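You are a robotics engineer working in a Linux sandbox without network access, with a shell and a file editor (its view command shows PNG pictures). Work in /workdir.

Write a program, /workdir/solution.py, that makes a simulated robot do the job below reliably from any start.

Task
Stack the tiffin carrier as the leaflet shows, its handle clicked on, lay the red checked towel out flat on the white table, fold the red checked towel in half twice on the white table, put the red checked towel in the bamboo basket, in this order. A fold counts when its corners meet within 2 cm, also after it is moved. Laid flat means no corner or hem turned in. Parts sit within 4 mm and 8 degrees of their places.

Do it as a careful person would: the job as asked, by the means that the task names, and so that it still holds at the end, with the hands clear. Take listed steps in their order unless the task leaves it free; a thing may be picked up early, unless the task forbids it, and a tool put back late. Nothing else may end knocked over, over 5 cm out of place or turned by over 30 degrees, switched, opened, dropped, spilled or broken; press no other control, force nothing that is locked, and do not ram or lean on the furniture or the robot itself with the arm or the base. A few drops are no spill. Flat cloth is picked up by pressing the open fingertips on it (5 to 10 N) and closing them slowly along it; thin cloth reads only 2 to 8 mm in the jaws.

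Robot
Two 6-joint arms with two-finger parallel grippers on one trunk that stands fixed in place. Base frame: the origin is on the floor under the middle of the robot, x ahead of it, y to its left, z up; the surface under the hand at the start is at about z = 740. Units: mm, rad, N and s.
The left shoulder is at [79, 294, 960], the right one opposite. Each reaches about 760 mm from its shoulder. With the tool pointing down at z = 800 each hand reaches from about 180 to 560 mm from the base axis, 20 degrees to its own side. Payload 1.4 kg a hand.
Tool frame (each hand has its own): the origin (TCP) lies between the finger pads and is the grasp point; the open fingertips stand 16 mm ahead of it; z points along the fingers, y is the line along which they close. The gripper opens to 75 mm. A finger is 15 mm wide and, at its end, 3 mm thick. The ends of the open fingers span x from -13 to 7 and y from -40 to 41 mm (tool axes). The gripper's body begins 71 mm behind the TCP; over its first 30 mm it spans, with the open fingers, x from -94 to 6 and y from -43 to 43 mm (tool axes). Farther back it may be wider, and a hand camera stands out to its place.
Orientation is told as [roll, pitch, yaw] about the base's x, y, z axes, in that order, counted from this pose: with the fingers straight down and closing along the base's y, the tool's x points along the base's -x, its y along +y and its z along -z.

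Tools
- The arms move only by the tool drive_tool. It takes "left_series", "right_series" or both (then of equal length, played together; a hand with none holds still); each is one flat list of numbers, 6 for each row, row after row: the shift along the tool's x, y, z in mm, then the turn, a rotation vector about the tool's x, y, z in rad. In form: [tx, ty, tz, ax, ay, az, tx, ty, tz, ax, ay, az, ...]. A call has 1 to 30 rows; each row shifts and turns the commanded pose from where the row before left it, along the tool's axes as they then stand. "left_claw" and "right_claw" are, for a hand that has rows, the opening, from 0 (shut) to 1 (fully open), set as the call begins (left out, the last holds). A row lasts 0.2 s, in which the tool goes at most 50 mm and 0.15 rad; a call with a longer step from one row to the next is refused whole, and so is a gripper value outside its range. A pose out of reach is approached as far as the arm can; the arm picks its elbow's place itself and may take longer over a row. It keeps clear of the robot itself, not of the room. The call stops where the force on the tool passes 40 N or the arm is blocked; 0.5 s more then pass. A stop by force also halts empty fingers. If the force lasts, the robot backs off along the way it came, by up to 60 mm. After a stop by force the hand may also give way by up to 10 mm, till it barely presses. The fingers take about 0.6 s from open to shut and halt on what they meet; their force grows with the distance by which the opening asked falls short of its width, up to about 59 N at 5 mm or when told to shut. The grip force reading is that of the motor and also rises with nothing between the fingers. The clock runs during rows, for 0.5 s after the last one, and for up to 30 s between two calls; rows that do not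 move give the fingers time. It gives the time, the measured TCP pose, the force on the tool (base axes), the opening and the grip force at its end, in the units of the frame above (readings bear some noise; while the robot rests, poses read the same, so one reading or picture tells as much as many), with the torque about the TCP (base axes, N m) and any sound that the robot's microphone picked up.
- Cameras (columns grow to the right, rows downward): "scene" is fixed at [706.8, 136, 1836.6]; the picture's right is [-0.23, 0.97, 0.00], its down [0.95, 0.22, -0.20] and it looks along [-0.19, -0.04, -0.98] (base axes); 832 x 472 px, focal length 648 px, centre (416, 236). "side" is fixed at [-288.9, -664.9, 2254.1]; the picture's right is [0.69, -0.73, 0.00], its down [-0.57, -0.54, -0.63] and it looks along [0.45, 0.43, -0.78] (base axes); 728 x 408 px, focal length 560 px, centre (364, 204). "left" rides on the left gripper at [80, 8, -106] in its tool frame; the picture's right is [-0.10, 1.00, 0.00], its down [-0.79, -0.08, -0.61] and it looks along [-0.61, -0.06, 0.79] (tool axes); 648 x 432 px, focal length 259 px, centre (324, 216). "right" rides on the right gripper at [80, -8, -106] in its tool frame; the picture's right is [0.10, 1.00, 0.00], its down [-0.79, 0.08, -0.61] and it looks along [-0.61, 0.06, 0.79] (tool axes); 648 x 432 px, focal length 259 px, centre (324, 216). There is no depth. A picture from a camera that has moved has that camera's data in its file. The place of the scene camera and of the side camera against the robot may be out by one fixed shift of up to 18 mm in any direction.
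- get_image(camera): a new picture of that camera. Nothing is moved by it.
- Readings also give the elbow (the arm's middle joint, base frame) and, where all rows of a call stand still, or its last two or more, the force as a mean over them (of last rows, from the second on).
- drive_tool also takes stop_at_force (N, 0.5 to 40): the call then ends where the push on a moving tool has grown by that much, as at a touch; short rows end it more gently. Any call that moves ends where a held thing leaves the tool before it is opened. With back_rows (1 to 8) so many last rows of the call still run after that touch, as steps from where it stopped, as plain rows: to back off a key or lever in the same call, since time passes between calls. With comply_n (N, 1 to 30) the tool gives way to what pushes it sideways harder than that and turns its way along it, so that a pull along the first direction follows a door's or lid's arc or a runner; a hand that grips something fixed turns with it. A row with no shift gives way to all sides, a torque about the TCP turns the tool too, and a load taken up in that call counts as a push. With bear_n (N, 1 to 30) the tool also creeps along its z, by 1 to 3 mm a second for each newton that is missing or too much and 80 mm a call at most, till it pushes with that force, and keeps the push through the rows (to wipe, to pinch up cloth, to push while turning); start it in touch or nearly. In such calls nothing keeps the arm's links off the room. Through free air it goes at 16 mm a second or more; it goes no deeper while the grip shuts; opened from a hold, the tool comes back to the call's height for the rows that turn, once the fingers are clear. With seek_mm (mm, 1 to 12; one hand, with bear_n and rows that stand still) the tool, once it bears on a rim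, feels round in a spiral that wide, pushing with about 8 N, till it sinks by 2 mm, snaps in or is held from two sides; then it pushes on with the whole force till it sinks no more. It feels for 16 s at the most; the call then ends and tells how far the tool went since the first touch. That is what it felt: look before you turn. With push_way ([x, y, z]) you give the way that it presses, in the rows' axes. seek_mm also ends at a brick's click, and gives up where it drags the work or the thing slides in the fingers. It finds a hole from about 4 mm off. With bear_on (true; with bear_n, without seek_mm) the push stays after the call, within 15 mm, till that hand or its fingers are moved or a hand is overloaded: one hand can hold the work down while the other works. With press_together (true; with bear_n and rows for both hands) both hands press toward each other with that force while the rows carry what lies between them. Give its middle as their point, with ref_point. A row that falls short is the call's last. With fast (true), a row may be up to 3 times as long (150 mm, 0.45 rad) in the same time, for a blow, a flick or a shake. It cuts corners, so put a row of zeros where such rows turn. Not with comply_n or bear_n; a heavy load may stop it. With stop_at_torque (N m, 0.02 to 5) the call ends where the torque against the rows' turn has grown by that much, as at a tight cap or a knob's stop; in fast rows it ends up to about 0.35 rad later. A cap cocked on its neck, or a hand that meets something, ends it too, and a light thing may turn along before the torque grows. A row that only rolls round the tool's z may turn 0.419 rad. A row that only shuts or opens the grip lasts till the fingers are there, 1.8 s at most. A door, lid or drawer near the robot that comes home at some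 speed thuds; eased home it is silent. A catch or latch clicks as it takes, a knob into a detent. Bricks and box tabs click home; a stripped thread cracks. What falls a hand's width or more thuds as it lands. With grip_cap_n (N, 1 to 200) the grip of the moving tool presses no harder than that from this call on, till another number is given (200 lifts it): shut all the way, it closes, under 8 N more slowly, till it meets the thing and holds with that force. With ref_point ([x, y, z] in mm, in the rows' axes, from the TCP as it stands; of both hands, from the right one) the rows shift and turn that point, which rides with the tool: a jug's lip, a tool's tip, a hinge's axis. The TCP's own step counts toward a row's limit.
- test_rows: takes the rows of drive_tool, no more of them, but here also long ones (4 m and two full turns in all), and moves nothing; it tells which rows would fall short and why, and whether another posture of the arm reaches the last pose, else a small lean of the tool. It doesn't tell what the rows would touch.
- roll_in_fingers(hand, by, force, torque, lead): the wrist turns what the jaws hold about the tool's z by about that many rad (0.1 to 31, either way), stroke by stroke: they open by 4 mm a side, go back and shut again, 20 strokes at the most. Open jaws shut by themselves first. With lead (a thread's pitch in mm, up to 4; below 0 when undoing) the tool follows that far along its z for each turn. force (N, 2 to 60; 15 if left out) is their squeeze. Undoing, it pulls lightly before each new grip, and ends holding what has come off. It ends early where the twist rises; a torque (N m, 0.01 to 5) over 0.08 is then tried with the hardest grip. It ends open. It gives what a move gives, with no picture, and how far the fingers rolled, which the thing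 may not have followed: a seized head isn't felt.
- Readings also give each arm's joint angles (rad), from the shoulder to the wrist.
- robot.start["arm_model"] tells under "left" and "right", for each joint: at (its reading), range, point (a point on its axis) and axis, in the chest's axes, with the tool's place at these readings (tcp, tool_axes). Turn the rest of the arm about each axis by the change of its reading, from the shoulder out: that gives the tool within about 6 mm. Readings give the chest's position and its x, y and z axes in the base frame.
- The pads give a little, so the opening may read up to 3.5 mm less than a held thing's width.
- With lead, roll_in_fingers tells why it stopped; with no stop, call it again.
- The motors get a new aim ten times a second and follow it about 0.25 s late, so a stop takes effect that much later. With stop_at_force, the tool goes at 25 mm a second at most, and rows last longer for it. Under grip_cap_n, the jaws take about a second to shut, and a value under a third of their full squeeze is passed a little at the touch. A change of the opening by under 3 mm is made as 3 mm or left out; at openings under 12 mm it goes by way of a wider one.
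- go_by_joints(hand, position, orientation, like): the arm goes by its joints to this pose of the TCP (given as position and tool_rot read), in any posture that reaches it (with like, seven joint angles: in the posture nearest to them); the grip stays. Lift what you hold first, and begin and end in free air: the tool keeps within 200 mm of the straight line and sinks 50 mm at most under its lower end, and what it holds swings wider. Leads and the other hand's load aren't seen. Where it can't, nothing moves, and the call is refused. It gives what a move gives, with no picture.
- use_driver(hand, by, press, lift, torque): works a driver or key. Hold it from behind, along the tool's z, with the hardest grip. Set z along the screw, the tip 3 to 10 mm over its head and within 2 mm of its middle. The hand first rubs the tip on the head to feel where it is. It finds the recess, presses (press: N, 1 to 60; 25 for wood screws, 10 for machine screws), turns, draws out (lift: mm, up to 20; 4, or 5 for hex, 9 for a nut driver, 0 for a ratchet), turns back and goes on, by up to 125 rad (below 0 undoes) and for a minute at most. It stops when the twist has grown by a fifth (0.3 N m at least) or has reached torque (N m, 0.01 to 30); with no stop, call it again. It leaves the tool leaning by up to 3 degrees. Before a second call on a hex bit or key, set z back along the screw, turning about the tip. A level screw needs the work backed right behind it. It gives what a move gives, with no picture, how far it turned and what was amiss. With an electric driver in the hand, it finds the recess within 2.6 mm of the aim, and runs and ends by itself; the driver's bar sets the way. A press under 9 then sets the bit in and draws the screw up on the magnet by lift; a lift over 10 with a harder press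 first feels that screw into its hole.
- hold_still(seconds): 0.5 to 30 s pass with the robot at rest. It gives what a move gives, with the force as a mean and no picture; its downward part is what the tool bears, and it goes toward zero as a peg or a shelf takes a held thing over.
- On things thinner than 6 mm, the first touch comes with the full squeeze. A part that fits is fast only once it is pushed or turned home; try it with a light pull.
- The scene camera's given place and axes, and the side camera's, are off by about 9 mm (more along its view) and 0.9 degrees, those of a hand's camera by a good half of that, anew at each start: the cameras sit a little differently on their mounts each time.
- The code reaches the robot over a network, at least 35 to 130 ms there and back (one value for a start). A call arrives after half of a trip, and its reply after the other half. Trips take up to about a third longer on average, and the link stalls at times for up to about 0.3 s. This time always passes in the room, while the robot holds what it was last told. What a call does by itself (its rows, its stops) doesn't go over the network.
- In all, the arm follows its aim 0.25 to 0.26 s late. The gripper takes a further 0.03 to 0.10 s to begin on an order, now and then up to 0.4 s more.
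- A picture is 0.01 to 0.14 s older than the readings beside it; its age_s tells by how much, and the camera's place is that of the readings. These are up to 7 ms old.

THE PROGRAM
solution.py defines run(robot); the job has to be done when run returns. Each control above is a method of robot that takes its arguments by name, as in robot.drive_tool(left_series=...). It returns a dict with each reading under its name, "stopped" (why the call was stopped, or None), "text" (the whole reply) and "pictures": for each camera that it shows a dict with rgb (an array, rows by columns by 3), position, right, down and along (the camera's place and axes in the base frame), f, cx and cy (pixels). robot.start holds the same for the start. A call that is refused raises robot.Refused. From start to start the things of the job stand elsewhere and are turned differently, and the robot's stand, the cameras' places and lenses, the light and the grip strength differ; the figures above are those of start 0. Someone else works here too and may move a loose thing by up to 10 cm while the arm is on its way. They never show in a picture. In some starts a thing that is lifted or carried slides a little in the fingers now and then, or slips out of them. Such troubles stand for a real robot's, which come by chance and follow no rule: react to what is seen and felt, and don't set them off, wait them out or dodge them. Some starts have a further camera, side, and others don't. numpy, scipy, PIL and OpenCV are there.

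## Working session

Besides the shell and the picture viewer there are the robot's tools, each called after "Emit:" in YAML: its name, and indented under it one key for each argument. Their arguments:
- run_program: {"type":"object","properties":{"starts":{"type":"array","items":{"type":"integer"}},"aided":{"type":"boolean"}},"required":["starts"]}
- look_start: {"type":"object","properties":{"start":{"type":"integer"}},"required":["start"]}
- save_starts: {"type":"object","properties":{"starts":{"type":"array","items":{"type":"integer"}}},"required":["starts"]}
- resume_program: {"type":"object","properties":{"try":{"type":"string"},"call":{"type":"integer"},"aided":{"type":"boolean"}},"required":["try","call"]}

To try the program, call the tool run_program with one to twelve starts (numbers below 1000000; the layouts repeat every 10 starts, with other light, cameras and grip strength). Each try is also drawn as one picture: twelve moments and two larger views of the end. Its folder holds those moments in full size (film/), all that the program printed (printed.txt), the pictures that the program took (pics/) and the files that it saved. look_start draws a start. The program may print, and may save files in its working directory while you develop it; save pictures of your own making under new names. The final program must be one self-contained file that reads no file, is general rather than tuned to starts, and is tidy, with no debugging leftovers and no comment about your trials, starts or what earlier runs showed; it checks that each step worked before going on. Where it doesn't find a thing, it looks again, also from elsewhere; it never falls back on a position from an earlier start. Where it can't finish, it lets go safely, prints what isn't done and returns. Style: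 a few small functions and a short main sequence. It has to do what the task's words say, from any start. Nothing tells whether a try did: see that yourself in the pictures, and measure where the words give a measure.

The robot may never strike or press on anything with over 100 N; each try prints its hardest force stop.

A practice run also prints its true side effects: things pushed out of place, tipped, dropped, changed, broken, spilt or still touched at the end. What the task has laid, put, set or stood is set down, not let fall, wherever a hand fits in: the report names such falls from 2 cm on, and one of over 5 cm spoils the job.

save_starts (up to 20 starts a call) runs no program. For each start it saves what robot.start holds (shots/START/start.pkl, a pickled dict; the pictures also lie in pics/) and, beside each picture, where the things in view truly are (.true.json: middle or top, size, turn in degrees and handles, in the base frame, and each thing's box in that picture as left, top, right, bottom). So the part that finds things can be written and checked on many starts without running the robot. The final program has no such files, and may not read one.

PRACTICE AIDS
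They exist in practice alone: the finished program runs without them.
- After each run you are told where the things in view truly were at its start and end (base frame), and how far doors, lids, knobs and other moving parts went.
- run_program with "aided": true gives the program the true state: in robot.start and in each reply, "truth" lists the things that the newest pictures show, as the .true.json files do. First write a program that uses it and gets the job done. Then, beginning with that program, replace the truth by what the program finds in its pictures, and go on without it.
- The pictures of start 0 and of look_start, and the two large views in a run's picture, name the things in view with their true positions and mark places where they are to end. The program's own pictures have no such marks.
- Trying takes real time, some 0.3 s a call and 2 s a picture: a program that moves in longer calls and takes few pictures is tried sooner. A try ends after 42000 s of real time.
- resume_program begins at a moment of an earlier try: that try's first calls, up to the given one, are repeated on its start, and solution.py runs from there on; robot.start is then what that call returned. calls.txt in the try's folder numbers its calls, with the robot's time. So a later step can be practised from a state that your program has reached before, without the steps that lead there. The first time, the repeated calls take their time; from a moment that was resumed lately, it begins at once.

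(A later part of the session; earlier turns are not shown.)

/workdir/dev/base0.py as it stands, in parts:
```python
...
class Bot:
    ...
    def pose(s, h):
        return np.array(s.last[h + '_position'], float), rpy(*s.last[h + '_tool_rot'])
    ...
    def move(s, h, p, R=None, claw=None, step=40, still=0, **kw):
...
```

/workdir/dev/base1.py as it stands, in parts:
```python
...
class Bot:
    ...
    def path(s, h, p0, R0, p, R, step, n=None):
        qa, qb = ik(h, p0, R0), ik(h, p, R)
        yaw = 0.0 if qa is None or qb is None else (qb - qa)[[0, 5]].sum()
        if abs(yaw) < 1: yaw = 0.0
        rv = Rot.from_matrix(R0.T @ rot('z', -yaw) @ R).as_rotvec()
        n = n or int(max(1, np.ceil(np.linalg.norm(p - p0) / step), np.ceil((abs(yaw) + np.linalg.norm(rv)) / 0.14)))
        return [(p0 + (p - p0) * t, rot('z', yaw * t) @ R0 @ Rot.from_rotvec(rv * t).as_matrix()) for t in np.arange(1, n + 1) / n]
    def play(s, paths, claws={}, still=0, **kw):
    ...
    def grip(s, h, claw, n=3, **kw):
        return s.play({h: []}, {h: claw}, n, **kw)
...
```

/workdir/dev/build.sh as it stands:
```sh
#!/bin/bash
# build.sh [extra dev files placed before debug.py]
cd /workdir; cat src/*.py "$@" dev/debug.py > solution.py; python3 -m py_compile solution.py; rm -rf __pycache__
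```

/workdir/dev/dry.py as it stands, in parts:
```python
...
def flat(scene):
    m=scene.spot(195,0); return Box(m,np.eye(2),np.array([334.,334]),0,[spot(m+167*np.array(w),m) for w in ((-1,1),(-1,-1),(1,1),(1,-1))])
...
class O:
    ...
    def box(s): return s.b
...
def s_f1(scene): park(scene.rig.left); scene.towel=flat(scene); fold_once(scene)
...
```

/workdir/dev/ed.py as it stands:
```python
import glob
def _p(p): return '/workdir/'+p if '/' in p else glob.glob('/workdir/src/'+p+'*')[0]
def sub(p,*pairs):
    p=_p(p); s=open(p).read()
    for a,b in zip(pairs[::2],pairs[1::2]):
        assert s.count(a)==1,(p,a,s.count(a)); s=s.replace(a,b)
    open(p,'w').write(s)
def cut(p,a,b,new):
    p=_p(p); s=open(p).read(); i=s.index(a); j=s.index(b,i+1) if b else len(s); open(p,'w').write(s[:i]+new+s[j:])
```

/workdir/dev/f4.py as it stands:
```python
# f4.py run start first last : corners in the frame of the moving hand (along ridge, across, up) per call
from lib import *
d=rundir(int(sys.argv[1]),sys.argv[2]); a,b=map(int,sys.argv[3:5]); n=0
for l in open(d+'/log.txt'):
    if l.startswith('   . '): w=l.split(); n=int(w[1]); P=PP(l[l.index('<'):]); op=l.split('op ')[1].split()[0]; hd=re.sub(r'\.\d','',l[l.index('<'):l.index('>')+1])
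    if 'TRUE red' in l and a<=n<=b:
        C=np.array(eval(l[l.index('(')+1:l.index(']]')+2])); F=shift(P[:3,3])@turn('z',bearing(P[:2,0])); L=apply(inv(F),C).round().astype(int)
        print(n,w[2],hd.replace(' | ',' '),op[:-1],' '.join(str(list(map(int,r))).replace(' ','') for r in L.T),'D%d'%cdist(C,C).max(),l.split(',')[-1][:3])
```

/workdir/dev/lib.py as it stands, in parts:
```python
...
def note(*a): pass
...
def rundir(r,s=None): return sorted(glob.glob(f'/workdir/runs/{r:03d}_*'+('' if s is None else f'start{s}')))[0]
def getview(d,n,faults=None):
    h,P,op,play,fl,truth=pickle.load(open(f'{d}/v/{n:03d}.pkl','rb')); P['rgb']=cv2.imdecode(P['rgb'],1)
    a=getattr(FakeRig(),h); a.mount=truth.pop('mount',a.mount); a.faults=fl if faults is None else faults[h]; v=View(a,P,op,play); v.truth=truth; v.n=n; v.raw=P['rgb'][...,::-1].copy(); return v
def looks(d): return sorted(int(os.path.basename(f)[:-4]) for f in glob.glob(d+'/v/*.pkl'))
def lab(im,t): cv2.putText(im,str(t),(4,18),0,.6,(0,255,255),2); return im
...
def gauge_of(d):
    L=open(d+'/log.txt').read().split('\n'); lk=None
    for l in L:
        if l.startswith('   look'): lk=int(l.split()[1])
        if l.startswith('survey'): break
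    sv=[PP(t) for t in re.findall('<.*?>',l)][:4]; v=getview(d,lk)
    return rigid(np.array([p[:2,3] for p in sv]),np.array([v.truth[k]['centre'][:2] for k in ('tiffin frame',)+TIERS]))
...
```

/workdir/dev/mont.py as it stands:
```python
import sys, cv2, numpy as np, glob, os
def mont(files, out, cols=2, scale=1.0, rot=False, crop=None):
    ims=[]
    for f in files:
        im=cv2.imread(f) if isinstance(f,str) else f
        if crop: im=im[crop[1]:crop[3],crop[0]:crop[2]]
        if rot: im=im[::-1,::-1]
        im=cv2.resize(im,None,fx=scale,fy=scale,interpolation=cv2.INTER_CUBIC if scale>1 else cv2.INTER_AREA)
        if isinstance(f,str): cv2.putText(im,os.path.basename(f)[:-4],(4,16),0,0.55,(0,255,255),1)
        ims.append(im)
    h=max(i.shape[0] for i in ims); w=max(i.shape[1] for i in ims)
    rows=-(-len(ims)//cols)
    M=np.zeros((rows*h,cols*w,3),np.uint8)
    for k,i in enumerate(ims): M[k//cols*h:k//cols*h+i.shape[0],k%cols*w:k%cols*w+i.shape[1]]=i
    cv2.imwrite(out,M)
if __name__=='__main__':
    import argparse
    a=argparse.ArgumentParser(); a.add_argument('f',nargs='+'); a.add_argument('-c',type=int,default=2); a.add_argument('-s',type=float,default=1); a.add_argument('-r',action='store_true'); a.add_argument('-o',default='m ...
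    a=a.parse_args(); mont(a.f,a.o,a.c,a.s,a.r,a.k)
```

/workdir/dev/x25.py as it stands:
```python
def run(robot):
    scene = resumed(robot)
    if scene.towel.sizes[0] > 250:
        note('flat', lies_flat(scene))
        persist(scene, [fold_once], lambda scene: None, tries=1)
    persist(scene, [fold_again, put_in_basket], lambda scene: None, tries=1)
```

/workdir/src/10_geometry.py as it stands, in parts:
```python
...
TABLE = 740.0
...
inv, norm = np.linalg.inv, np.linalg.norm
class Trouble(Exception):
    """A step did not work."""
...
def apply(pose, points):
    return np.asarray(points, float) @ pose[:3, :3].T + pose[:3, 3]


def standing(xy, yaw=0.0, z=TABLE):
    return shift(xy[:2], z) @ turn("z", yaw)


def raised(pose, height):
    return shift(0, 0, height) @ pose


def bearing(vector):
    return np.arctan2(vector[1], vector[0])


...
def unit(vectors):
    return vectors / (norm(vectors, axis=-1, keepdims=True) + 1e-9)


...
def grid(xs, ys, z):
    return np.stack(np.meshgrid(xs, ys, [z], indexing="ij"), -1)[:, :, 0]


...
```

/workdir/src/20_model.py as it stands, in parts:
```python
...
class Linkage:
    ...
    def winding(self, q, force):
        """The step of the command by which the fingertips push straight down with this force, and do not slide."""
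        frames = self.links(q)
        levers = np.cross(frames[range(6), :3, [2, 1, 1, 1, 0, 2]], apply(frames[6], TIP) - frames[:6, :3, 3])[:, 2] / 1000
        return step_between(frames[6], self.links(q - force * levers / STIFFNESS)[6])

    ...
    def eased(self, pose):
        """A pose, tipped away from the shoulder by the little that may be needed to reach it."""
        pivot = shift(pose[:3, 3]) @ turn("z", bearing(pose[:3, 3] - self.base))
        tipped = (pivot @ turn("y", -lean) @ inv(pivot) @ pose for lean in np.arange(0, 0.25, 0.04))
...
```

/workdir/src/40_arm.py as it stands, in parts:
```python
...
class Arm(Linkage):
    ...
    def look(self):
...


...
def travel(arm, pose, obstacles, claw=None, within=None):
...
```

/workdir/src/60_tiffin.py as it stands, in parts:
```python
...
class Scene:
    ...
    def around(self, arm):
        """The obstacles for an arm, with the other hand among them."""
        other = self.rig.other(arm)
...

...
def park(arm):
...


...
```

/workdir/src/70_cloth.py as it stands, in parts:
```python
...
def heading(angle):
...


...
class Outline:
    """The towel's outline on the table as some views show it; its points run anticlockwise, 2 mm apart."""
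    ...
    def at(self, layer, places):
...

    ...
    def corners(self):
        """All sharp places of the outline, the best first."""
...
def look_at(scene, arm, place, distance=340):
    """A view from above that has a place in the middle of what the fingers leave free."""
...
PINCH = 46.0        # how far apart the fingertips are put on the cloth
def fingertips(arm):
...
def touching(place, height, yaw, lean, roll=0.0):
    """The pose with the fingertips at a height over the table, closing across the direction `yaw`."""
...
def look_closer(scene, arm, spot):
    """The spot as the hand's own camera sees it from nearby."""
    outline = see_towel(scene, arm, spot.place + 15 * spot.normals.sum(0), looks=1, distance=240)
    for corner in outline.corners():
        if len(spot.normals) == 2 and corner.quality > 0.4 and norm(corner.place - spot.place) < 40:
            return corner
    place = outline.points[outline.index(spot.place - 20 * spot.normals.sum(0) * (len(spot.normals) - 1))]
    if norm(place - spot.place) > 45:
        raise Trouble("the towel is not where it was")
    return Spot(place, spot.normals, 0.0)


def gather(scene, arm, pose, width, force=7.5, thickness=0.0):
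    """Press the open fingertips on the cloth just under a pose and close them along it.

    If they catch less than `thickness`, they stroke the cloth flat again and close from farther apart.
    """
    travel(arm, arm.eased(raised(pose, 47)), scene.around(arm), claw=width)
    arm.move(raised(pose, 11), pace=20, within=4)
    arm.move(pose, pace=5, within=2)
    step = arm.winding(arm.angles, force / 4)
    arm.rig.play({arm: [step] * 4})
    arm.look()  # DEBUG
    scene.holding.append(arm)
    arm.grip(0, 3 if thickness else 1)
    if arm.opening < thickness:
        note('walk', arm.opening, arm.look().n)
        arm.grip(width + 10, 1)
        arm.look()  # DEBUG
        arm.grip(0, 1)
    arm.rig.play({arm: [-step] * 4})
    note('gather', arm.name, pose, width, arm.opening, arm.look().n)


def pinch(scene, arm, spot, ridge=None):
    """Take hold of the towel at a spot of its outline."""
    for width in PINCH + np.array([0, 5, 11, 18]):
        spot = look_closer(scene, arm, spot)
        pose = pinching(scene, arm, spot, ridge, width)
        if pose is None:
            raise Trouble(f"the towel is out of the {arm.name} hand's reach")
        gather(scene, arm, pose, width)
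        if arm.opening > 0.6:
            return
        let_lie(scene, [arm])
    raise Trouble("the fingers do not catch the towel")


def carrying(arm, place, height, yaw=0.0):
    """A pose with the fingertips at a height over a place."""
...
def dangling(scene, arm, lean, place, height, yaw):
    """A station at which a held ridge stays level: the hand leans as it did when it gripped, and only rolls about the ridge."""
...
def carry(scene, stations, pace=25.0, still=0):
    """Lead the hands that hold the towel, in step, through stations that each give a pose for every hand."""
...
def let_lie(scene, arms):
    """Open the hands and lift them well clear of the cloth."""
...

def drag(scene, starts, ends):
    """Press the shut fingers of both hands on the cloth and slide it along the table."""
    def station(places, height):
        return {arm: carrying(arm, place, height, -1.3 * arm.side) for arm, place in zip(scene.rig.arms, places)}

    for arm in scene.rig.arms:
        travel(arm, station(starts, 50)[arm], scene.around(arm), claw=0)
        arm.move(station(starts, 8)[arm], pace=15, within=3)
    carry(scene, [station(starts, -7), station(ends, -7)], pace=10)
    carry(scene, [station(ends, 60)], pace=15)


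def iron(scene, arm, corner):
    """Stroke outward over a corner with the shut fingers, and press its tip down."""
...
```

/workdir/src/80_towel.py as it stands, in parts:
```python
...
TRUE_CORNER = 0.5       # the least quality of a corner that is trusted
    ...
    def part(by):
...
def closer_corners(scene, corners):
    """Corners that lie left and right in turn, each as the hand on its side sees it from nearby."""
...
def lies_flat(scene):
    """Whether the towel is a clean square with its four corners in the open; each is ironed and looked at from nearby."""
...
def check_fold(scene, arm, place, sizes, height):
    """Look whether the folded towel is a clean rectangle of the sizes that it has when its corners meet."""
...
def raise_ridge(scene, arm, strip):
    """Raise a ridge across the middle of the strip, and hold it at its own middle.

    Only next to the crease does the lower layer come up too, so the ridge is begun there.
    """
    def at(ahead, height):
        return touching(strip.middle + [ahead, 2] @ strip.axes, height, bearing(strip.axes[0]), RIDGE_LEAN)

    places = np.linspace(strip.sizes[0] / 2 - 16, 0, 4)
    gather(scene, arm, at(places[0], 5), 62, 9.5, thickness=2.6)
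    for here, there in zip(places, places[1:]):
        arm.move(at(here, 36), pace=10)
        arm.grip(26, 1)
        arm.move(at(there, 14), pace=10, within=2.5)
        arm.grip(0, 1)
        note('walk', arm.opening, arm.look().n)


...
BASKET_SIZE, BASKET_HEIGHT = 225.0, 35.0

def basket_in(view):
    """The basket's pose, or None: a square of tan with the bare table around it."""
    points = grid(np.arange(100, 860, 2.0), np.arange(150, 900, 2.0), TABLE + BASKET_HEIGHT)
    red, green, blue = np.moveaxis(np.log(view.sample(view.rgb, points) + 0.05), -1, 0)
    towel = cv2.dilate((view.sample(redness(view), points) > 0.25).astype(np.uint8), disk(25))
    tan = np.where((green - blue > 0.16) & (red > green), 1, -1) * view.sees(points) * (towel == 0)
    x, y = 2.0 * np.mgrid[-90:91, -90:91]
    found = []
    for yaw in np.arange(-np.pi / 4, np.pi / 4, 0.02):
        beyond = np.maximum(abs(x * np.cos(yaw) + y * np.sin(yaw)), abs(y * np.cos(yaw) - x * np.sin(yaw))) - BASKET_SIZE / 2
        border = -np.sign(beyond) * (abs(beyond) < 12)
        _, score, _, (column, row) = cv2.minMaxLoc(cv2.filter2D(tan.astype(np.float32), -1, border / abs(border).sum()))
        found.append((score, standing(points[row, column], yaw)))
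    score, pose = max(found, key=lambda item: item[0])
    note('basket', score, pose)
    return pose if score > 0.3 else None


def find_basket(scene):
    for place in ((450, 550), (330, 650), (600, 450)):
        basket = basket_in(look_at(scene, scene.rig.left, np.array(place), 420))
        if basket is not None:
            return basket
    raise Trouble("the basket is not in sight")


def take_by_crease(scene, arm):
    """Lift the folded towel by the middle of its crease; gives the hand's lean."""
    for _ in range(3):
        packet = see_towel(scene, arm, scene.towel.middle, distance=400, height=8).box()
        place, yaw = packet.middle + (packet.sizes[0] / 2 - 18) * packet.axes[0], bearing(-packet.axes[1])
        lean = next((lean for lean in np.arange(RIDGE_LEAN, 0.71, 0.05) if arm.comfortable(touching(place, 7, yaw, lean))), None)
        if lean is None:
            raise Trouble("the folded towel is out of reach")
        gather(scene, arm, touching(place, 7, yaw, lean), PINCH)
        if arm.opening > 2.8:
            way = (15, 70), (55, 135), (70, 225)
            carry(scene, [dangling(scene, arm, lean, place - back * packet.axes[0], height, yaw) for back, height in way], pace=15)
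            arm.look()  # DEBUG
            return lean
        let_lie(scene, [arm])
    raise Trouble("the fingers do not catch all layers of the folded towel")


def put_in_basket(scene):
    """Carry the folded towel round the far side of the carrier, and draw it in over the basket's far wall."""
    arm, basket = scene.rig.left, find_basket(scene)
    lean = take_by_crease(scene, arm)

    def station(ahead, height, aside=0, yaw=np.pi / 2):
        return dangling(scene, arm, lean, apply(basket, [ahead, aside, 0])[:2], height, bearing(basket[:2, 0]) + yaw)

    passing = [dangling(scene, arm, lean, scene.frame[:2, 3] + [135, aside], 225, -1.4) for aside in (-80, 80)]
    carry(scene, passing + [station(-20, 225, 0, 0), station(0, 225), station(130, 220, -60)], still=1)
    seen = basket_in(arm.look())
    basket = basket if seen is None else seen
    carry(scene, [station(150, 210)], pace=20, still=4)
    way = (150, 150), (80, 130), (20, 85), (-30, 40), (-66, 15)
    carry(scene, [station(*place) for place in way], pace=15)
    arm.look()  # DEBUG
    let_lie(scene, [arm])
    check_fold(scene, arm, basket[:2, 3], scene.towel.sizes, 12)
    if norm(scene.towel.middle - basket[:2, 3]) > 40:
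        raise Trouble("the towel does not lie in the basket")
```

View /workdir/my/a.png

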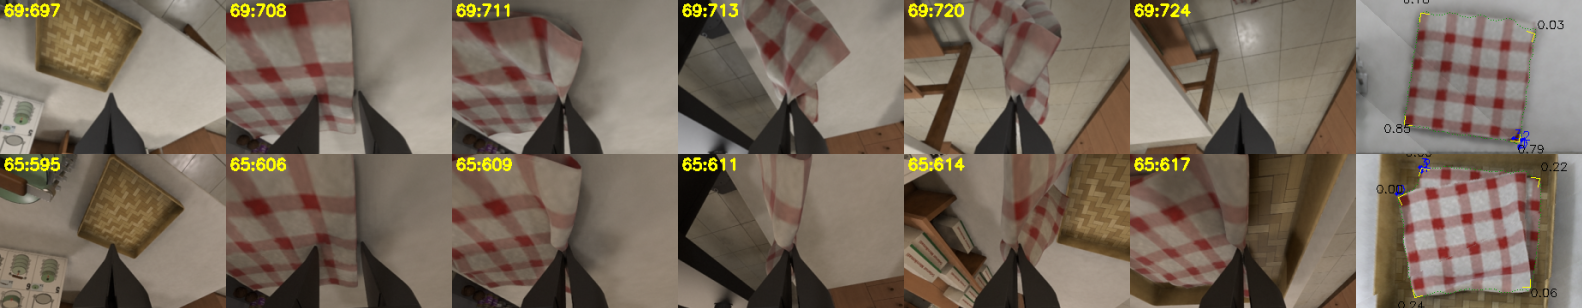

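```bash
cd /workdir/dev && grep -n "STEP\|FOLD\|gather\|walk" ../runs/044_start65/log.txt | cut -c1-200; python3 f4.py 44 65 590 660 | cut -c1-150
```

```text
10:STEP fold_again
21:gather right <486.9 -40.9 761.8 | y-0.5 p-17.2 r-0.0> 62 5.10 562
31:walk 3.50 568
40:walk 3.50 573
49:walk 3.80 578
72:FOLD [415.5,32.5] [169.7,167.0] [165.0,166.4] 21.22 (0.34 0.80 0.00 0.07)
74:STEP put_in_basket
96:gather left <482.1 19.1 763.8 | y-100.7 p-17.2 r0.0> 46.00 3.00 609
124:FOLD [481.2,583.8] [170.8,187.6] [169.7,167.0] 17.12 (0.22 0.06 0.00 0.24)
605 l <478 20 740 y-100 p-16 r-0> 46.2 [74,72,69,73] [-130,-123,-127,-131] [9,0,1,1] D12 757
607 l <475 20 740 y-100 p-17 r-1> 3.0 [75,73,70,74] [-115,-120,-124,-129] [10,0,1,3] D15 771
608 l <477 20 743 y-100 p-17 r-1> 3.0 [75,72,70,74] [-116,-122,-126,-131] [6,-3,-2,0] D15 772
610 l <414 33 956 y-101 p-17 r3> 3.0 [67,59,63,65] [-26,28,15,4] [-121,-156,-152,-152] D64 979
610 l <414 33 956 y-101 p-17 r3> 3.0 [73,59,63,66] [-17,35,23,12] [-122,-155,-152,-152] D63 979
612 l <447 579 968 y1 p-18 r6> 3.0 [83,68,79,82] [-33,33,20,9] [-128,-162,-159,-159] D75 986
613 l <588 514 966 y95 p-15 r-28> 3.0 [59,43,45,51] [-63,9,0,-8] [-127,-167,-164,-164] D84 980
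613 l <588 514 966 y95 p-15 r-28> 3.0 [56,45,48,52] [-65,6,-3,-10] [-127,-168,-165,-164] D82 980
615 l <618 572 948 y98 p-13 r-39> 3.0 [47,37,35,40] [-68,5,-9,-16] [-128,-170,-167,-166] D84 959
616 l <410 586 754 y88 p-17 r-1> 2.7 [115,79,78,82] [-123,-159,-163,-165] [-8,-9,-8,-7] D53 782
618 l <410 586 753 y88 p-17 r-1> 19.7 [115,79,78,82] [-125,-159,-164,-165] [-8,-9,-8,-6] D53 769
619 l <407 584 858 y87 p-16 r-0> 19.7 [117,82,81,85] [-127,-161,-166,-167] [-113,-114,-113,-111] D53 765
```

```bash
cd /workdir/dev && python3 f4.py 43 69 536 575 | cut -c1-150 | head -30; grep -n "look\|close" ../runs/043_start69/log.txt | head -12 | cut -c1-120; cat top.py lib.py | head -90
```

```text
556 l <357 60 742 y-46 p-0 r0> 0.0 [196,437,206,-28] [238,6,-237,-4] [-1,-1,-1,11] D474 753
557 l <354 66 742 y-45 p0 r-0> 0.0 [200,438,204,-27] [235,0,-240,-4] [-1,-1,-1,11] D475 753
559 l <355 66 743 y-46 p0 r0> 0.0 [199,438,203,-26] [235,0,-241,-5] [-2,-2,-2,10] D475 753
561 l <356 65 741 y-45 p-0 r0> 0.0 [199,436,201,-27] [234,-1,-241,-6] [0,0,0,12] D475 753
563 l <348 70 788 y-45 p0 r0> 0.0 [208,446,211,-18] [236,1,-239,-4] [-47,-47,-47,-35] D475 753
572 l <661 74 745 y-52 p-35 r20> 0.0 [-8,254,49,-204] [14,-194,-458,-251] [-4,-4,-4,8] D475 753
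573 l <664 77 744 y-52 p-36 r20> 0.0 [-8,256,51,-202] [14,-196,-460,-253] [-4,-4,-4,8] D477 753
574 l <662 80 744 y-52 p-35 r20> 0.0 [-8,259,54,-199] [14,-192,-459,-253] [-4,-4,-4,8] D476 753
12:   look 539 right
14:   look 541 right
16:   look 543 right
18:   look 545 right
20:   look 547 right
27:   look 551 left
28:close 551 ([677.4,73.0] 0.91) ([351.5,70.0] 0.80) ([349.8,-252.7] 0.19) ([429.0,-264.6] 0.00)
32:   look 555 left
40:   look 560 left
43:   look 562 left
46:   look 564 left
48:   look 566 left
# top.py run start n1,n2 n3 ... : top-down maps with outline and true corners
from lib import *
def topview(V,half=230,k=1.0,c=None):
    o=Outline(V,standing((0,0))); c=(o.points.min(0)+o.points.max(0))/2 if c is None else c
    P=grid(c[0]-np.arange(-half,half,1/k),c[1]-np.arange(-half,half,1/k),TABLE+2)
    im=bgr(np.dstack([table_map(V,lambda v:np.ascontiguousarray(v.rgb[...,i]),P)[0] for i in range(3)]),180)
    px=lambda p:tuple(np.round((half-(np.asarray(p)[:2]-c))[::-1]*k).astype(int))
    for p in o.points[::2]: cv2.circle(im,px(p),0,(0,160,0),-1)
    for i,p in enumerate(V[-1].truth.get('red checked towel',{}).get('own_corners',[])): cv2.putText(im,str(i),px(p),0,.5,(255,0,0),1); cv2.circle(im,px(p),2,(255,0,0),-1)
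    for s in o.corners():
        for n in s.normals: cv2.line(im,px(s.place),px(s.place+12*n),(0,255,255),1)
        cv2.putText(im,'%.2f'%s.quality,px(s.place-14*s.normals.sum(0)+[0,14]),0,.45,(0,0,0),1)
    return lab(im,V[-1].n),o,px
if __name__=='__main__':
    d=rundir(int(sys.argv[1]),sys.argv[2])
    mont([topview([getview(d,int(n)) for n in a.split(',')])[0] for a in sys.argv[3:]],'/workdir/my/a.png',3,1)
import glob,pickle,sys,time,json,os
os.environ['OPENBLAS_NUM_THREADS']='1'
for _f in sorted(glob.glob('/workdir/src/*.py')): exec(compile(open(_f).read(),_f,'exec'))
from mont import mont
np.set_printoptions(precision=2,suppress=True,linewidth=170)
def bgr(x,g=150): return np.clip(x[...,::-1]*g,0,255).astype(np.uint8).copy()
def note(*a): pass
class FakeRig:
    def __init__(s):
        s.readings=pickle.load(open('/workdir/shots/0/start.pkl','rb')); s.left,s.right=s.arms=Arm(s,'left'),Arm(s,'right')
def rundir(r,s=None): return sorted(glob.glob(f'/workdir/runs/{r:03d}_*'+('' if s is None else f'start{s}')))[0]
def getview(d,n,faults=None):
    h,P,op,play,fl,truth=pickle.load(open(f'{d}/v/{n:03d}.pkl','rb')); P['rgb']=cv2.imdecode(P['rgb'],1)
    a=getattr(FakeRig(),h); a.mount=truth.pop('mount',a.mount); a.faults=fl if faults is None else faults[h]; v=View(a,P,op,play); v.truth=truth; v.n=n; v.raw=P['rgb'][...,::-1].copy(); return v
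def looks(d): return sorted(int(os.path.basename(f)[:-4]) for f in glob.glob(d+'/v/*.pkl'))
def lab(im,t): cv2.putText(im,str(t),(4,18),0,.6,(0,255,255),2); return im
def dots(im,v,X,col=(0,255,255),k=1):
    for p in v.pixels(X).reshape(-1,2): cv2.circle(im,tuple(np.clip(np.round((p+.5)*k-.5),-99,9999).astype(int)),1,col,-1)
import re
def PP(t):
    x,y,z,a,b,c=map(float,re.findall(r'-?\d+\.\d+',t)[:6]); return shift(x,y,z)@turn('z',np.radians(a))@turn('y',np.radians(b))@turn('x',np.radians(c))
def rigid(A,B):
    a,b=A.mean(0),B.mean(0); H=(A-a).T@(B-b); th=np.arctan2(H[0,1]-H[1,0],H[0,0]+H[1,1]); return shift(b,0)@turn('z',th)@shift(-a,0)
def surveyed(r,s):
    """calibrated survey views, gauge (mine->truth), truth"""
    d=rundir(r,s); f=f'/workdir/my/cal_{r}_{s}.pkl'; N=looks(d)[:11]
    if not os.path.exists(f):
        V=[getview(d,n) for n in N]; rig=FakeRig()
        for v in V: v.arm=getattr(rig,v.arm.name)
        tips=[(W[0],fingertip_pixels(W)) for W in (V[:5],V[5:])]
        for _ in range(2):
            S=[(v,find_tiers(v)) for v in V]; calibrate(rig.arms,S,tips)
        C=np.array([np.median([rim_centre(v,t[k],TABLE+RIM_HEIGHT) for v,t in S if k in t],0)[:2] for k in TIERS])
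        pickle.dump(({a.name:a.faults for a in rig.arms},rigid(C,np.array([V[-1].truth[k]['centre'][:2] for k in TIERS]))),open(f,'wb'))
    F,G=pickle.load(open(f,'rb')); V=[getview(d,n,F) for n in N]
    return V,G,V[-1].truth
SETS=[(7,0),(8,1),(8,2),(8,3),(7,4),(8,5),(8,6),(8,7),(8,8),(8,9)]
def gauge_of(d):
    L=open(d+'/log.txt').read().split('\n'); lk=None
    for l in L:
        if l.startswith('   look'): lk=int(l.split()[1])
        if l.startswith('survey'): break
    sv=[PP(t) for t in re.findall('<.*?>',l)][:4]; v=getview(d,lk)
    return rigid(np.array([p[:2,3] for p in sv]),np.array([v.truth[k]['centre'][:2] for k in ('tiffin frame',)+TIERS]))
def held_views(r,s):
    d=rundir(r,s); G=gauge_of(d); out=[]; k=-1; name=''; prev=None
    for l in open(d+'/log.txt'):
        if l.startswith('nominal'): k+=1; name=TIERS[k]; prev=PP(l)@DOWN
        if l.startswith('take'): name=l[5:].split(' left')[0].split(' right')[0]; prev=PP(l)@DOWN
        if l.startswith('   look'): n=int(l.split()[1])
        if l.startswith('held'):
            g=PP(l)@DOWN; v=getview(d,n); v.arm.held=Tier('a',0) if 'tier' in name else Lid('l',0); v.arm.hold=g
            v.torques=v.arm.weight_torques(v.angles+v.arm.faults[:6]); v.place(v.arm.faults); out.append((name,v,prev,g,G)); prev=g
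    return out
def scene_of(r,s,name='state*.pkl'):
    S=pickle.load(open(sorted(glob.glob(rundir(r,s)+'/'+name))[-1],'rb')); scene=Scene(FakeRig())
    for arm,f,m in zip(scene.rig.arms,S['faults'],S['mounts']): arm.faults,arm.mount=f,m
    scene.frame,scene.edge=S['frame'],S['edge']; scene.mounted,scene.loose=scene.loose,[]
    for part in scene.mounted: part.pose=raised(scene.frame,part.seat)
    return scene
def before(d,pat,k):
    N=[];out=[]
    for l in open(d+'/log.txt'):
        if l.startswith('   look'): N.append(int(l.split()[1]))
        if re.match(pat,l): out.append((N[-k:],l))
    return out
def views_after(d,N):
    h=getview(d,N[-1]).arm.name; nxt=[n for n in looks(d) if n>N[-1]][:8]
    F=[v.arm.faults for v in (getview(d,n) for n in nxt) if v.arm.name==h]
    return [getview(d,n,{h:F[0]} if F else None) for n in N]
```

```bash
cd /workdir/dev && cat > zc.py <<'E'
# zc.py run start n n n ... [cN]: crops round the fingertips
from lib import *
d=rundir(int(sys.argv[1]),sys.argv[2]); A=sys.argv[3:]; c=[int(a[1:]) for a in A if a[0]=='c'] or [5]
N=[n for a in A if a[0].isdigit() for n in looks(d) if int(a.split('-')[0])<=n<=int(a.split('-')[-1])]
mont([lab(cv2.resize(getview(d,n).raw[90:270,224:424],None,fx=1.5,fy=1.5,interpolation=cv2.INTER_CUBIC),n) for n in N],'/workdir/my/a.png',c[0],1)
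E
python3 zc.py 43 69 555-568 c6; sed -n 33,52p ../runs/043_start69/log.txt | cut -c1-150
```

```text
   . 556 l t743 n4 <357.1 60.7 742.0 | y-46.2 p-0.2 r0.0> F [2.8,-2.2,2.9] op 0.00
      TRUE red checked towel ([[664,84,741],[664,-251,741],[329,-252,741],[335,78,753]],1,753)
   . 557 l t744 n1 <354.9 66.5 742.3 | y-45.9 p0.5 r-0.0> F [-0.8,-1.1,0.4] op 0.00
      TRUE red checked towel ([[663,86,741],[660,-248,741],[324,-247,741],[333,83,753]],1,753)
   . 558 l t744 n1 <354.9 66.5 742.1 | y-46.0 p0.4 r-0.1> F [-0.7,-0.2,1.2] op 0.00
   . 559 l t745 n1 <355.7 66.5 743.3 | y-46.0 p0.2 r0.1> F [-0.5,0.1,-0.3] op 0.00
      TRUE red checked towel ([[663,86,741],[660,-248,741],[324,-247,741],[334,82,753]],1,753)
   look 560 left
   . 561 l t746 n1 <356.9 65.4 741.5 | y-45.8 p-0.1 r0.1> F [-0.9,-0.4,4.5] op 0.00
      TRUE red checked towel ([[663,86,741],[660,-248,741],[324,-247,741],[334,81,753]],1,753)
   look 562 left
   . 563 l t748 n5 <348.9 70.9 788.4 | y-45.8 p0.6 r0.0> F [-0.8,1.1,-0.6] op 0.00
      TRUE red checked towel ([[663,86,741],[660,-248,741],[324,-247,741],[333,81,753]],1,753)
   look 564 left
   . 565 l t749 n2 <374.3 36.0 855.0 | y-39.1 p5.3 r0.1> F [-6.2,4.9,-1.4] op 0.00
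   look 566 left
close 566 ([665.9,85.2] 0.92) ([335.6,89.1] 0.78) ([331.8,-235.0] 0.36)
   . 567 l t751 n8 <605.5 69.8 832.5 | y-21.7 p-34.2 r-0.3> F [-6.6,2.4,0.9] op 0.00
   look 568 left
close 568 ([667.5,86.0] 0.88) ([669.2,-249.6] 0.13)
```

View /workdir/my/a.png

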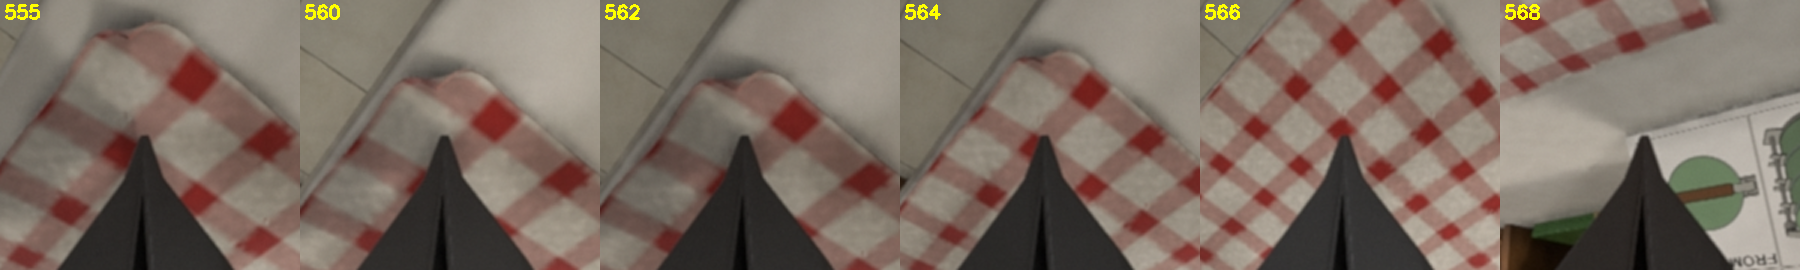

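```bash
cd /workdir/dev && cat > t60.py <<'E'
from lib import *
R=[]
for d in sorted(glob.glob('/workdir/runs/04[12]_*')):
    if not os.path.isdir(d) or not os.path.exists(d+'/log.txt'): continue
    T=open(d+'/log.txt').read()
    if 'STEP fold_once' not in T: continue
    L=T.split('STEP fold_once')[-1].split('gather')
    N=[int(l.split()[1]) for part in L[:2] for l in part.split('\n') if l.startswith('close')]
    G=gauge_of(d); out=[]
    for n,w in zip((N[0],N[1],N[3],N[4]),((-1,-1),(1,-1),(-1,1),(1,1))):
        v=getview(d,n); C=apply(inv(G),np.array(v.truth['red checked towel']['own_corners'])); c=C[(C[:,:2]@w).argmax()]
        o=Outline([v],standing((0,0))); s=min(o.corners(),key=lambda s:norm(s.place-c[:2]))
        out.append('z%2.0f gap%4.1f q%.2f'%(c[2]-740,((o.points-s.place)@unit(s.normals.sum(0))).min(),s.quality))
    print(d[-11:],' | '.join(out))
E
python3 t60.py 2>&1 | tail -30
```

```text
041_start51 z 1 gap-1.9 q0.75 | z 2 gap-0.9 q0.61 | z 2 gap 0.1 q0.80 | z 1 gap-1.2 q0.85
041_start52 z 1 gap-2.2 q0.82 | z13 gap-1.2 q0.87 | z 3 gap 1.0 q0.94 | z 1 gap 0.5 q0.90
041_start53 z 1 gap-1.9 q0.84 | z 1 gap-2.1 q0.84 | z 2 gap-2.1 q0.79 | z 1 gap 2.1 q0.88
041_start55 z 1 gap-1.5 q0.81 | z 1 gap-1.7 q0.84 | z 1 gap 0.4 q0.79 | z 1 gap-0.4 q0.83
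041_start56 z 1 gap-2.4 q0.83 | z 1 gap-0.2 q0.82 | z 4 gap-1.2 q0.80 | z 1 gap 0.1 q0.87
041_start59 z 1 gap-0.7 q0.81 | z 3 gap 0.5 q0.86 | z 1 gap-1.2 q0.82 | z 1 gap-1.5 q0.88
041_start60 z 1 gap-2.3 q0.85 | z 1 gap-0.9 q0.63 | z 6 gap-0.7 q0.00 | z 1 gap 2.1 q0.86
041_start72 z 1 gap-2.3 q0.79 | z 6 gap-1.5 q0.79 | z 1 gap-1.8 q0.81 | z 1 gap-0.7 q0.85
041_start74 z 1 gap-1.4 q0.78 | z 1 gap 0.6 q0.83 | z 1 gap 1.1 q0.70 | z 2 gap-1.7 q0.74
042_start61 z 1 gap-1.2 q0.82 | z 5 gap 2.6 q0.63 | z 1 gap-1.8 q0.79 | z 1 gap-1.4 q0.84
042_start62 z 1 gap-2.8 q0.79 | z 6 gap-2.3 q0.87 | z11 gap-0.8 q0.78 | z 1 gap-2.1 q0.82
042_start63 z 5 gap-1.3 q0.78 | z 1 gap-0.4 q0.69 | z 6 gap-0.6 q0.82 | z 1 gap-2.0 q0.82
042_start64 z 4 gap-2.0 q0.82 | z 1 gap-1.3 q0.62 | z14 gap 6.7 q0.73 | z 2 gap 0.5 q0.84
042_start65 z 4 gap-1.8 q0.81 | z 1 gap-0.0 q0.79 | z 3 gap 0.0 q0.83 | z 2 gap-2.3 q0.45
042_start66 z 1 gap-1.4 q0.81 | z 1 gap 1.2 q0.78 | z 1 gap-2.4 q0.80 | z 8 gap-1.5 q0.85
042_start67 z 1 gap-2.8 q0.84 | z 3 gap-2.1 q0.71 | z13 gap 0.8 q0.77 | z 1 gap 1.7 q0.86
042_start68 z 1 gap-1.5 q0.79 | z 4 gap 0.9 q0.78 | z 8 gap-1.7 q0.82 | z 5 gap-2.2 q0.87
042_start69 z 1 gap-1.8 q0.83 | z 1 gap 0.7 q0.72 | z13 gap 5.1 q0.77 | z 1 gap 0.2 q0.94
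042_start70 z 1 gap-1.4 q0.82 | z 1 gap-1.2 q0.84 | z 5 gap 1.2 q0.80 | z 1 gap-0.5 q0.39
042_start71 z17 gap 3.0 q0.78 | z 1 gap 1.9 q0.84 | z 1 gap-1.3 q0.84 | z 1 gap-0.6 q0.60
```

```bash
cd /workdir/dev && cp -r ../src ../my/src_2345 && cat > e.py <<'E'
from ed import *
cut('70_cloth','def drag(',None,'''def fingers_at(places, height):
    return {arm: carrying(arm, place, height, -1.3 * arm.side) for arm, place in places.items()}


def lower_fingers(scene, places):
    """Bring each hand's shut fingers just over its place on the cloth."""
    for arm in places:
        travel(arm, fingers_at(places, 50)[arm], scene.around(arm), claw=0)
        arm.move(fingers_at(places, 8)[arm], pace=15, within=3)


def drag(scene, starts, ends):
    """Press the shut fingers of both hands on the cloth and slide it along the table."""
    starts, ends = (dict(zip(scene.rig.arms, places)) for places in (starts, ends))
    lower_fingers(scene, starts)
    carry(scene, [fingers_at(starts, -7), fingers_at(ends, -7)], pace=10)
    carry(scene, [fingers_at(ends, 60)], pace=15)


def iron(scene, corners):
    """Flatten the tips of two opposite corners: in turn, one hand pins the towel and the other strokes outward."""
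    inward = {arm: spot.normals.sum(0) for arm, spot in zip(scene.rig.arms, corners)}
    places = {arm: spot.place + 35 * inward[arm] for arm, spot in zip(scene.rig.arms, corners)}
    lower_fingers(scene, places)
    for arm, other in itertools.permutations(scene.rig.arms):
        carry(scene, [fingers_at({other: places[other]}, -14)], pace=8)
        carry(scene, [fingers_at({arm: places[arm] - out * inward[arm]}, -2) for out in (0, 52)], pace=10)
        arm.look()  # DEBUG
        carry(scene, [fingers_at({hand: fingertips(hand) for hand in places}, 50)], pace=15)
        if arm is scene.rig.left:
            lower_fingers(scene, places)


''')
cut('70_cloth','def gather(','def pinch(','''@contextlib.contextmanager
def pressing(scene, arm, pose, width, force=7.5):
    """Keep the open fingertips pressed on the cloth just under a pose, while they take hold of it."""
    travel(arm, arm.eased(raised(pose, 47)), scene.around(arm), claw=width)
    arm.move(raised(pose, 11), pace=20, within=4)
    arm.move(pose, pace=5, within=2)
    step = arm.winding(arm.angles, force / 4)
    arm.rig.play({arm: [step] * 4})
    arm.look()  # DEBUG
    scene.holding.append(arm)
    yield
    arm.rig.play({arm: [-step] * 4})
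    note('gather', arm.name, pose, width, arm.opening, arm.look().n)


def close_from_one_side(arm, way):
    """Shut the fingers bit by bit, while the hand goes along `way` so that the finger on that side stays where it is."""
    fixed = fingertips(arm) @ way + arm.opening / 2
    for opening in (*np.arange(arm.opening - 8, 12, -8), 0):
        lag = np.clip(fixed - opening / 2 - fingertips(arm) @ way, -8, 12)
        arm.rig.play({arm: [np.r_[lag * way @ arm.pose[:2, :3], 0, 0, 0]]})
        arm.grip(opening, 1)
        arm.look()  # DEBUG


''')
sub('70_cloth','''        gather(scene, arm, pose, width)
''','''        with pressing(scene, arm, pose, width):
            arm.grip(0, 1)
''')
sub('80_towel','''    gather(scene, arm, at(places[0], 5), 62, 9.5, thickness=2.6)
''','''    with pressing(scene, arm, at(places[0], 5), 62, 9.5):
        arm.grip(0)
        if arm.opening < 2.6:
            note('walk', arm.opening, arm.look().n)
            arm.grip(72, 1)
            arm.grip(0, 1)
''','''    for arm in scene.rig.arms:
        park(scene.rig.other(arm))
        for spot in box.corners[arm is scene.rig.right::2]:
            iron(scene, arm, look_closer(scene, arm, spot))
            if look_closer(scene, arm, spot).quality < TRUE_CORNER:
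                return False
    return True
''','''    for left, right in ((0, 3), (2, 1)):
        iron(scene, list(closer_corners(scene, [box.corners[left], box.corners[right]])))
    return all(spot.quality > 0.3 for spot in closer_corners(scene, box.corners))
''','''- 18) * packet.axes[0]''','''- 9) * packet.axes[0]''','''        gather(scene, arm, touching(place, 7, yaw, lean), PINCH)
''','''        with pressing(scene, arm, touching(place, 7, yaw, lean), PINCH, 5):
            close_from_one_side(arm, -packet.axes[0])
''','(15, 70), (55, 135), (70, 225)','(30, 70), (70, 135), (85, 225)',
'''def basket_in(view):
    """The basket's pose, or None: a square of tan with the bare table around it."""
    points = grid(np.arange(100, 860, 2.0), np.arange(150, 900, 2.0), TABLE + BASKET_HEIGHT)
''','''def basket_in(scene, view, near, within):
    """The basket's pose, or None: a square of tan with the bare table around it."""
    points = grid(np.arange(100, 860, 2.0), np.arange(150, 900, 2.0), TABLE + BASKET_HEIGHT)
    possible = (apply(inv(scene.edge), points)[..., 0] > 80) & (norm(points[..., :2] - near, axis=-1) < within)
''','border / abs(border).sum()))','border / abs(border).sum()) * possible)',
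'basket_in(look_at(scene, scene.rig.left, np.array(place), 420))','basket_in(scene, look_at(scene, scene.rig.left, np.array(place), 420), place, 350)',
'basket_in(arm.look())','basket_in(scene, arm.look(), basket[:2, 3], 115)')
sub('70_cloth','corner.quality > 0.4 and','corner.quality > 0.3 and')
E
python3 e.py; head -30 ../src/10_geometry.py; cat dry.py; grep -n "def park" -A16 ../src/*.py | cut -d- -f3-; grep -n "class Scene" -A45 ../src/*.py | cut -d- -f3-
```

```text
"""Stack the tiffin carrier, then spread the towel, fold it twice and put it in the basket.

Lengths are in mm, angles in rad. A pose is a 4 x 4 matrix in the base frame.
"""
import collections
import copy
import functools
import itertools

import cv2
import numpy as np
from scipy.ndimage import gaussian_filter1d, map_coordinates, maximum_filter1d
from scipy.optimize import least_squares, minimize
from scipy.spatial.distance import cdist
from scipy.spatial.transform import Rotation

TABLE = 740.0
UP = np.array([0.0, 0.0, 1.0])
DOWN = np.diag([-1.0, 1.0, -1.0, 1.0])      # the tool pointing down and closing along y
inv, norm = np.linalg.inv, np.linalg.norm


class Trouble(Exception):
    """A step did not work."""


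# ---------------------------------------------------------------- geometry

def shift(*offset):
    pose = np.eye(4)
# kinematic dry run of the towel steps over all layouts
import lib
from lib import *
import traceback
class Bot:
    class Refused(Exception): pass
    def __init__(s): s.start=pickle.load(open('/workdir/shots/0/start.pkl','rb')); s.R=dict(s.start); s.t=0
    def drive_tool(s,**k):
        s.R=R=dict(s.R); R['stopped']=None; n=0
        for h in ('left','right'):
            if h+'_series' not in k: continue
            r,p,y=R[h+'_tool_rot']; P=shift(R[h+'_position'])@turn('z',y)@turn('y',p)@turn('x',r)@DOWN
            for row in np.reshape(k[h+'_series'],(-1,6)):
                assert norm(row[:3])<=50 and norm(row[3:])<=.15,row
                P=P@step_pose(row)
            n=len(k[h+'_series'])//6
            R[h+'_position']=P[:3,3]; R[h+'_tool_rot']=Rotation.from_matrix((P@DOWN)[:3,:3]).as_euler('xyz')
            if h+'_claw' in k: R[h+'_opening']=max(3,k[h+'_claw']*75)
        s.t+=.6+.2*n
        return R
for f in sys.argv[1:]: exec(open(f).read(),lib.__dict__)
class V: n=0
Arm.look=lambda s:V
lib.look_closer=lambda sc,a,s:(look_at(sc,a,s.place,240),s)[1]
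lib.keep_state=lambda s:0
def cf(scene,arm,place,sizes,height):
    look_at(scene,arm,place); scene.towel=Box(place,np.eye(2),np.array(sizes),0,[])
lib.check_fold=cf
lib.TAKE=(40,8)
lib.see_towel=lambda sc,a,p,**k:(look_at(sc,a,p,k["distance"]),O(sc.towel))[1]
def make(s):
    d=rundir(11,s); T=getview(d,looks(d)[10]).truth; scene=Scene(Rig(Bot()))
    scene.frame=standing(T['tiffin frame']['centre'],np.radians(T['tiffin frame']['yaw'])); scene.edge=standing((T['white table']['top'][0]-T['white table']['size'][1]/2,0))
    scene.mounted,scene.loose=scene.loose,[]
    for part in scene.mounted: part.pose=raised(scene.frame,part.seat)
    B=standing(T['bamboo basket']['centre'],wrapped(np.radians(T['bamboo basket']['yaw']),np.pi/2)); lib.basket_in=lambda v:B
    for a in scene.rig.arms: park(a)
    return scene,T
def spot(p,mid):
    a=bearing(mid-p); return Spot(p,np.array([heading(a-np.pi/4),heading(a+np.pi/4)]),.8)
def flat(scene):
    m=scene.spot(195,0); return Box(m,np.eye(2),np.array([334.,334]),0,[spot(m+167*np.array(w),m) for w in ((-1,1),(-1,-1),(1,1),(1,-1))])
def s_trail(scene):
    L,R=scene.rig.arms
    pinch(scene,R,spot(np.array([450.,-330]),np.array([480.,-280]))); trail(scene,R); look_at(scene,L,scene.spot(140,20)); A=spot(scene.spot(140,40),scene.spot(140,-100)); assert can_take(scene,L,A,fingertips(R),False),'A'; pinch(scene,L,A)
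    carry(scene,[lifted(scene,100),abreast(scene,340,.9,150,350)])
    for sp in (430,215,260,290,350): lay_over_edge(scene,functools.partial(abreast,scene,sp,.9,slant=np.interp(sp,(320,360),(0,.22))),min(345,690-sp),335,10)
    let_lie(scene,[R]); look_at(scene,R,scene.spot(100,-70))
    for aside,d in ((-50,60),(-120,130)):
        D=spot(scene.spot(d,aside),scene.spot(300,aside)); assert can_take(scene,R,D,fingertips(L)),'D'
    pinch(scene,R,D,fingertips(L)-D.place); carry(scene,[lifted(scene,100),abreast(scene,290,1.1,150,350)]); lay_over_edge(scene,functools.partial(abreast,scene,290,1.3),345,335,10)
    carry(scene,[abreast(scene,290,1.1,150,350)]); put_towel_down(scene); park(R); scene.holding=[L]; L.grip(0); trail(scene,L); let_lie(scene,[L])
class O:
    def __init__(s,b): s.b=b
    def box(s): return s.b
def s_spread(scene):
    def ft(scene):
        park(scene.rig.left); look_at(scene,scene.rig.right,scene.spot(170,-60)); b=flat(scene); d=np.array([-120.,0]); return O(Box(b.middle+d,b.axes,b.sizes,0,[c._replace(place=c.place+d) for c in b.corners]))
    lib.find_towel=ft; park(scene.rig.left); b=flat(scene); smooth_out(scene,b._replace(corners=[c._replace(quality=0) for c in b.corners]))
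def s_f1(scene): park(scene.rig.left); scene.towel=flat(scene); fold_once(scene)
for s in (20,21,22,13,24,25,16,27,28,29):
    scene,T=make(s); out=[]
    for f in (s_trail,s_spread,s_f1,fold_again,put_in_basket):
        try: f(scene); out.append('%d'%scene.rig.robot.t)
        except Exception as e:
            out.append('%s: %s %s'%(f.__name__,e,[(x.name,x.lineno) for x in traceback.extract_tb(e.__traceback__)][1:]))
            scene.holding=[]
            for a in scene.rig.arms: park(a)
    print(s,scene.edge[0,3],scene.frame[:2,3],*out)
../src/60_tiffin.py:102:def park(arm):
    rise(arm, 240)
    arm.run(arm.sweep(arm.pose, arm.easy((280, 400 * arm.side, TABLE + 260))))


# ---------------------------------------------------------------- taking and setting down parts

Plan = collections.namedtuple("Plan", "arm start grip goal")


def plan_move(scene, arm, part, grips, goals, approach):
    """The best way to take a part and bring it to one of the goals, or None.

    `approach` gives the tool's poses from its arrival near a goal to the goal itself.
    """
    def comfort(poses):
        leeway = min(map(arm.leeway, poses))
../src/60_tiffin.py:3:class Scene:
    """What is known of the things on the table."""

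    def __init__(self, rig):
        self.rig = rig
        self.sightings, self.fingertips = [], []
        self.loose = [Tier(name, FRAME_FLOOR + level * TIER_PITCH) for level, name in enumerate(TIERS)]
        self.loose += [Lid("lid", FRAME_FLOOR + 3 * TIER_PITCH), Handle("handle", ROD_HEIGHT + 8.5)]
        self.mounted, self.frame, self.edge = [], None, None
        self.towel, self.holding = None, []         # the towel's box as last seen, and the arms that hold it
        self.done = set()

    @property
    def stacked(self):
        return min(len(self.mounted), len(TIERS))

    def obstacles(self, without=None):
        points = [apply(part.pose, part.body) for part in self.loose + self.mounted if part is not without and part.pose is not None]
        points.append(apply(self.frame, [(x, 0, z) for x in (-ROD_OFFSET, ROD_OFFSET) for z in np.linspace(0, ROD_HEIGHT, 13)]))
        return np.vstack(points)

    def around(self, arm):
        """The obstacles for an arm, with the other hand among them."""
        other = self.rig.other(arm)
        hand = [point for box in other.boxes for point in itertools.product(*np.linspace(*box, 3).T)]
        return np.vstack([self.obstacles(), apply(other.pose, hand + [TIP])])

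    def spot(self, depth, aside):
        """A place in the free part of the table, from the near edge and from the middle of that part."""
        return apply(self.edge, [depth, np.clip(self.frame[1, 3] - 335, -140, -30) + aside, 0])[:2]

    def depth(self, place):
        return apply(inv(self.edge), np.r_[place, TABLE])[0]

    def rims(self, view):
        """The rims of the loose tiers in a view, as the calibration takes them."""
        view.tiers = find_tiers(view)
        return [((part.name, self.round), TABLE + RIM_HEIGHT, view.tiers[part.name]) for part in self.loose if part.name in view.tiers]

    @property
    def round(self):
        return len(self.fingertips)

    def free_places(self, part):
        places = apply(self.edge, grid(np.arange(100, 221, 30), np.arange(-60, 141, 40), 0).reshape(-1, 3))[:, :2]
        room = norm(places[:, None] - self.obstacles(part)[:, :2], axis=-1).min(1)
```

```bash
cd /workdir/dev && cat > e.py <<'E'
from ed import *
sub('10_geo','import copy\n','import contextlib\nimport copy\n')
cut('80_towel','def put_in_basket(','    arm.look()  # DEBUG\n    let_lie(scene, [arm])\n    check_fold(scene, arm, basket','''def way_in(scene, arm, lean, basket):
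    """Stations that bring the hanging towel beyond the basket's far wall, or else its left one, and draw it in."""
    way = (0, 0, 225), (130, 60, 220), (150, 0, 210), (150, 0, 150), (80, 0, 130), (20, 0, 85), (-30, 0, 40), (-62, 0, 15)
    for wall, yaw in bearing(basket[:2, 0]) + np.array([(0, np.pi / 2), (np.pi / 2, 0)]):
        with contextlib.suppress(Trouble):
            return [dangling(scene, arm, lean, basket[:2, 3] + out * heading(wall) - back * heading(yaw), height, yaw) for out, back, height in way]
    raise Trouble("the basket is out of reach")


def put_in_basket(scene):
    """Carry the folded towel round the far side of the carrier, and lay it in the basket."""
    arm, basket = scene.rig.left, find_basket(scene)
    lean = take_by_crease(scene, arm)
    passing = [dangling(scene, arm, lean, scene.frame[:2, 3] + [135, aside], 225, yaw) for aside, yaw in ((-80, -1.4), (80, -1.4), (230, 0))]
    carry(scene, passing + way_in(scene, arm, lean, basket)[:2], still=1)
    seen = basket_in(scene, arm.look(), basket[:2, 3], 115)
    basket = basket if seen is None else seen
    stations = way_in(scene, arm, lean, basket)
    carry(scene, stations[2:3], pace=20, still=4)
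    carry(scene, stations[3:], pace=15)
''')
sub('dev/dry.py','lib.basket_in=lambda v:B','lib.basket_in=lambda *v:B','def s_f1(scene): park(scene.rig.left);','def s_f1(scene): lib.find_towel=lambda sc:(park(sc.rig.left),O(flat(sc)))[1]; assert lies_flat(scene); park(scene.rig.left);')
E
python3 e.py; time python3 dry.py 2>&1 | cut -c1-400; ./build.sh dev/resume.py dev/x25.py
```

```text
20 330.0 [387. 261.] 177 253 419 462 511
21 330.0 [420. 300.] 176 251 418 461 510
22 330.0 [428. 251.] 177 253 421 465 515
13 330.0 [406. 300.] 176 251 417 460 510
24 280.0 [370. 300.] 176 250 414 458 505
25 330.0 [439. 398.] 176 250 414 458 put_in_basket: the left hand finds no free way [('put_in_basket', 315), ('carry', 239)]
16 230.0 [326. 352.] 176 251 411 455 503
27 330.0 [398. 264.] 177 253 419 463 511
28 330.0 [420. 350.] 176 251 417 460 put_in_basket: the left hand finds no free way [('put_in_basket', 315), ('carry', 239)]
29 330.0 [420. 250.] 177 253 420 464 put_in_basket: the left hand finds no free way [('put_in_basket', 320), ('carry', 239)]
real	0m32.505s
user	0m31.296s
sys	0m0.130s
```

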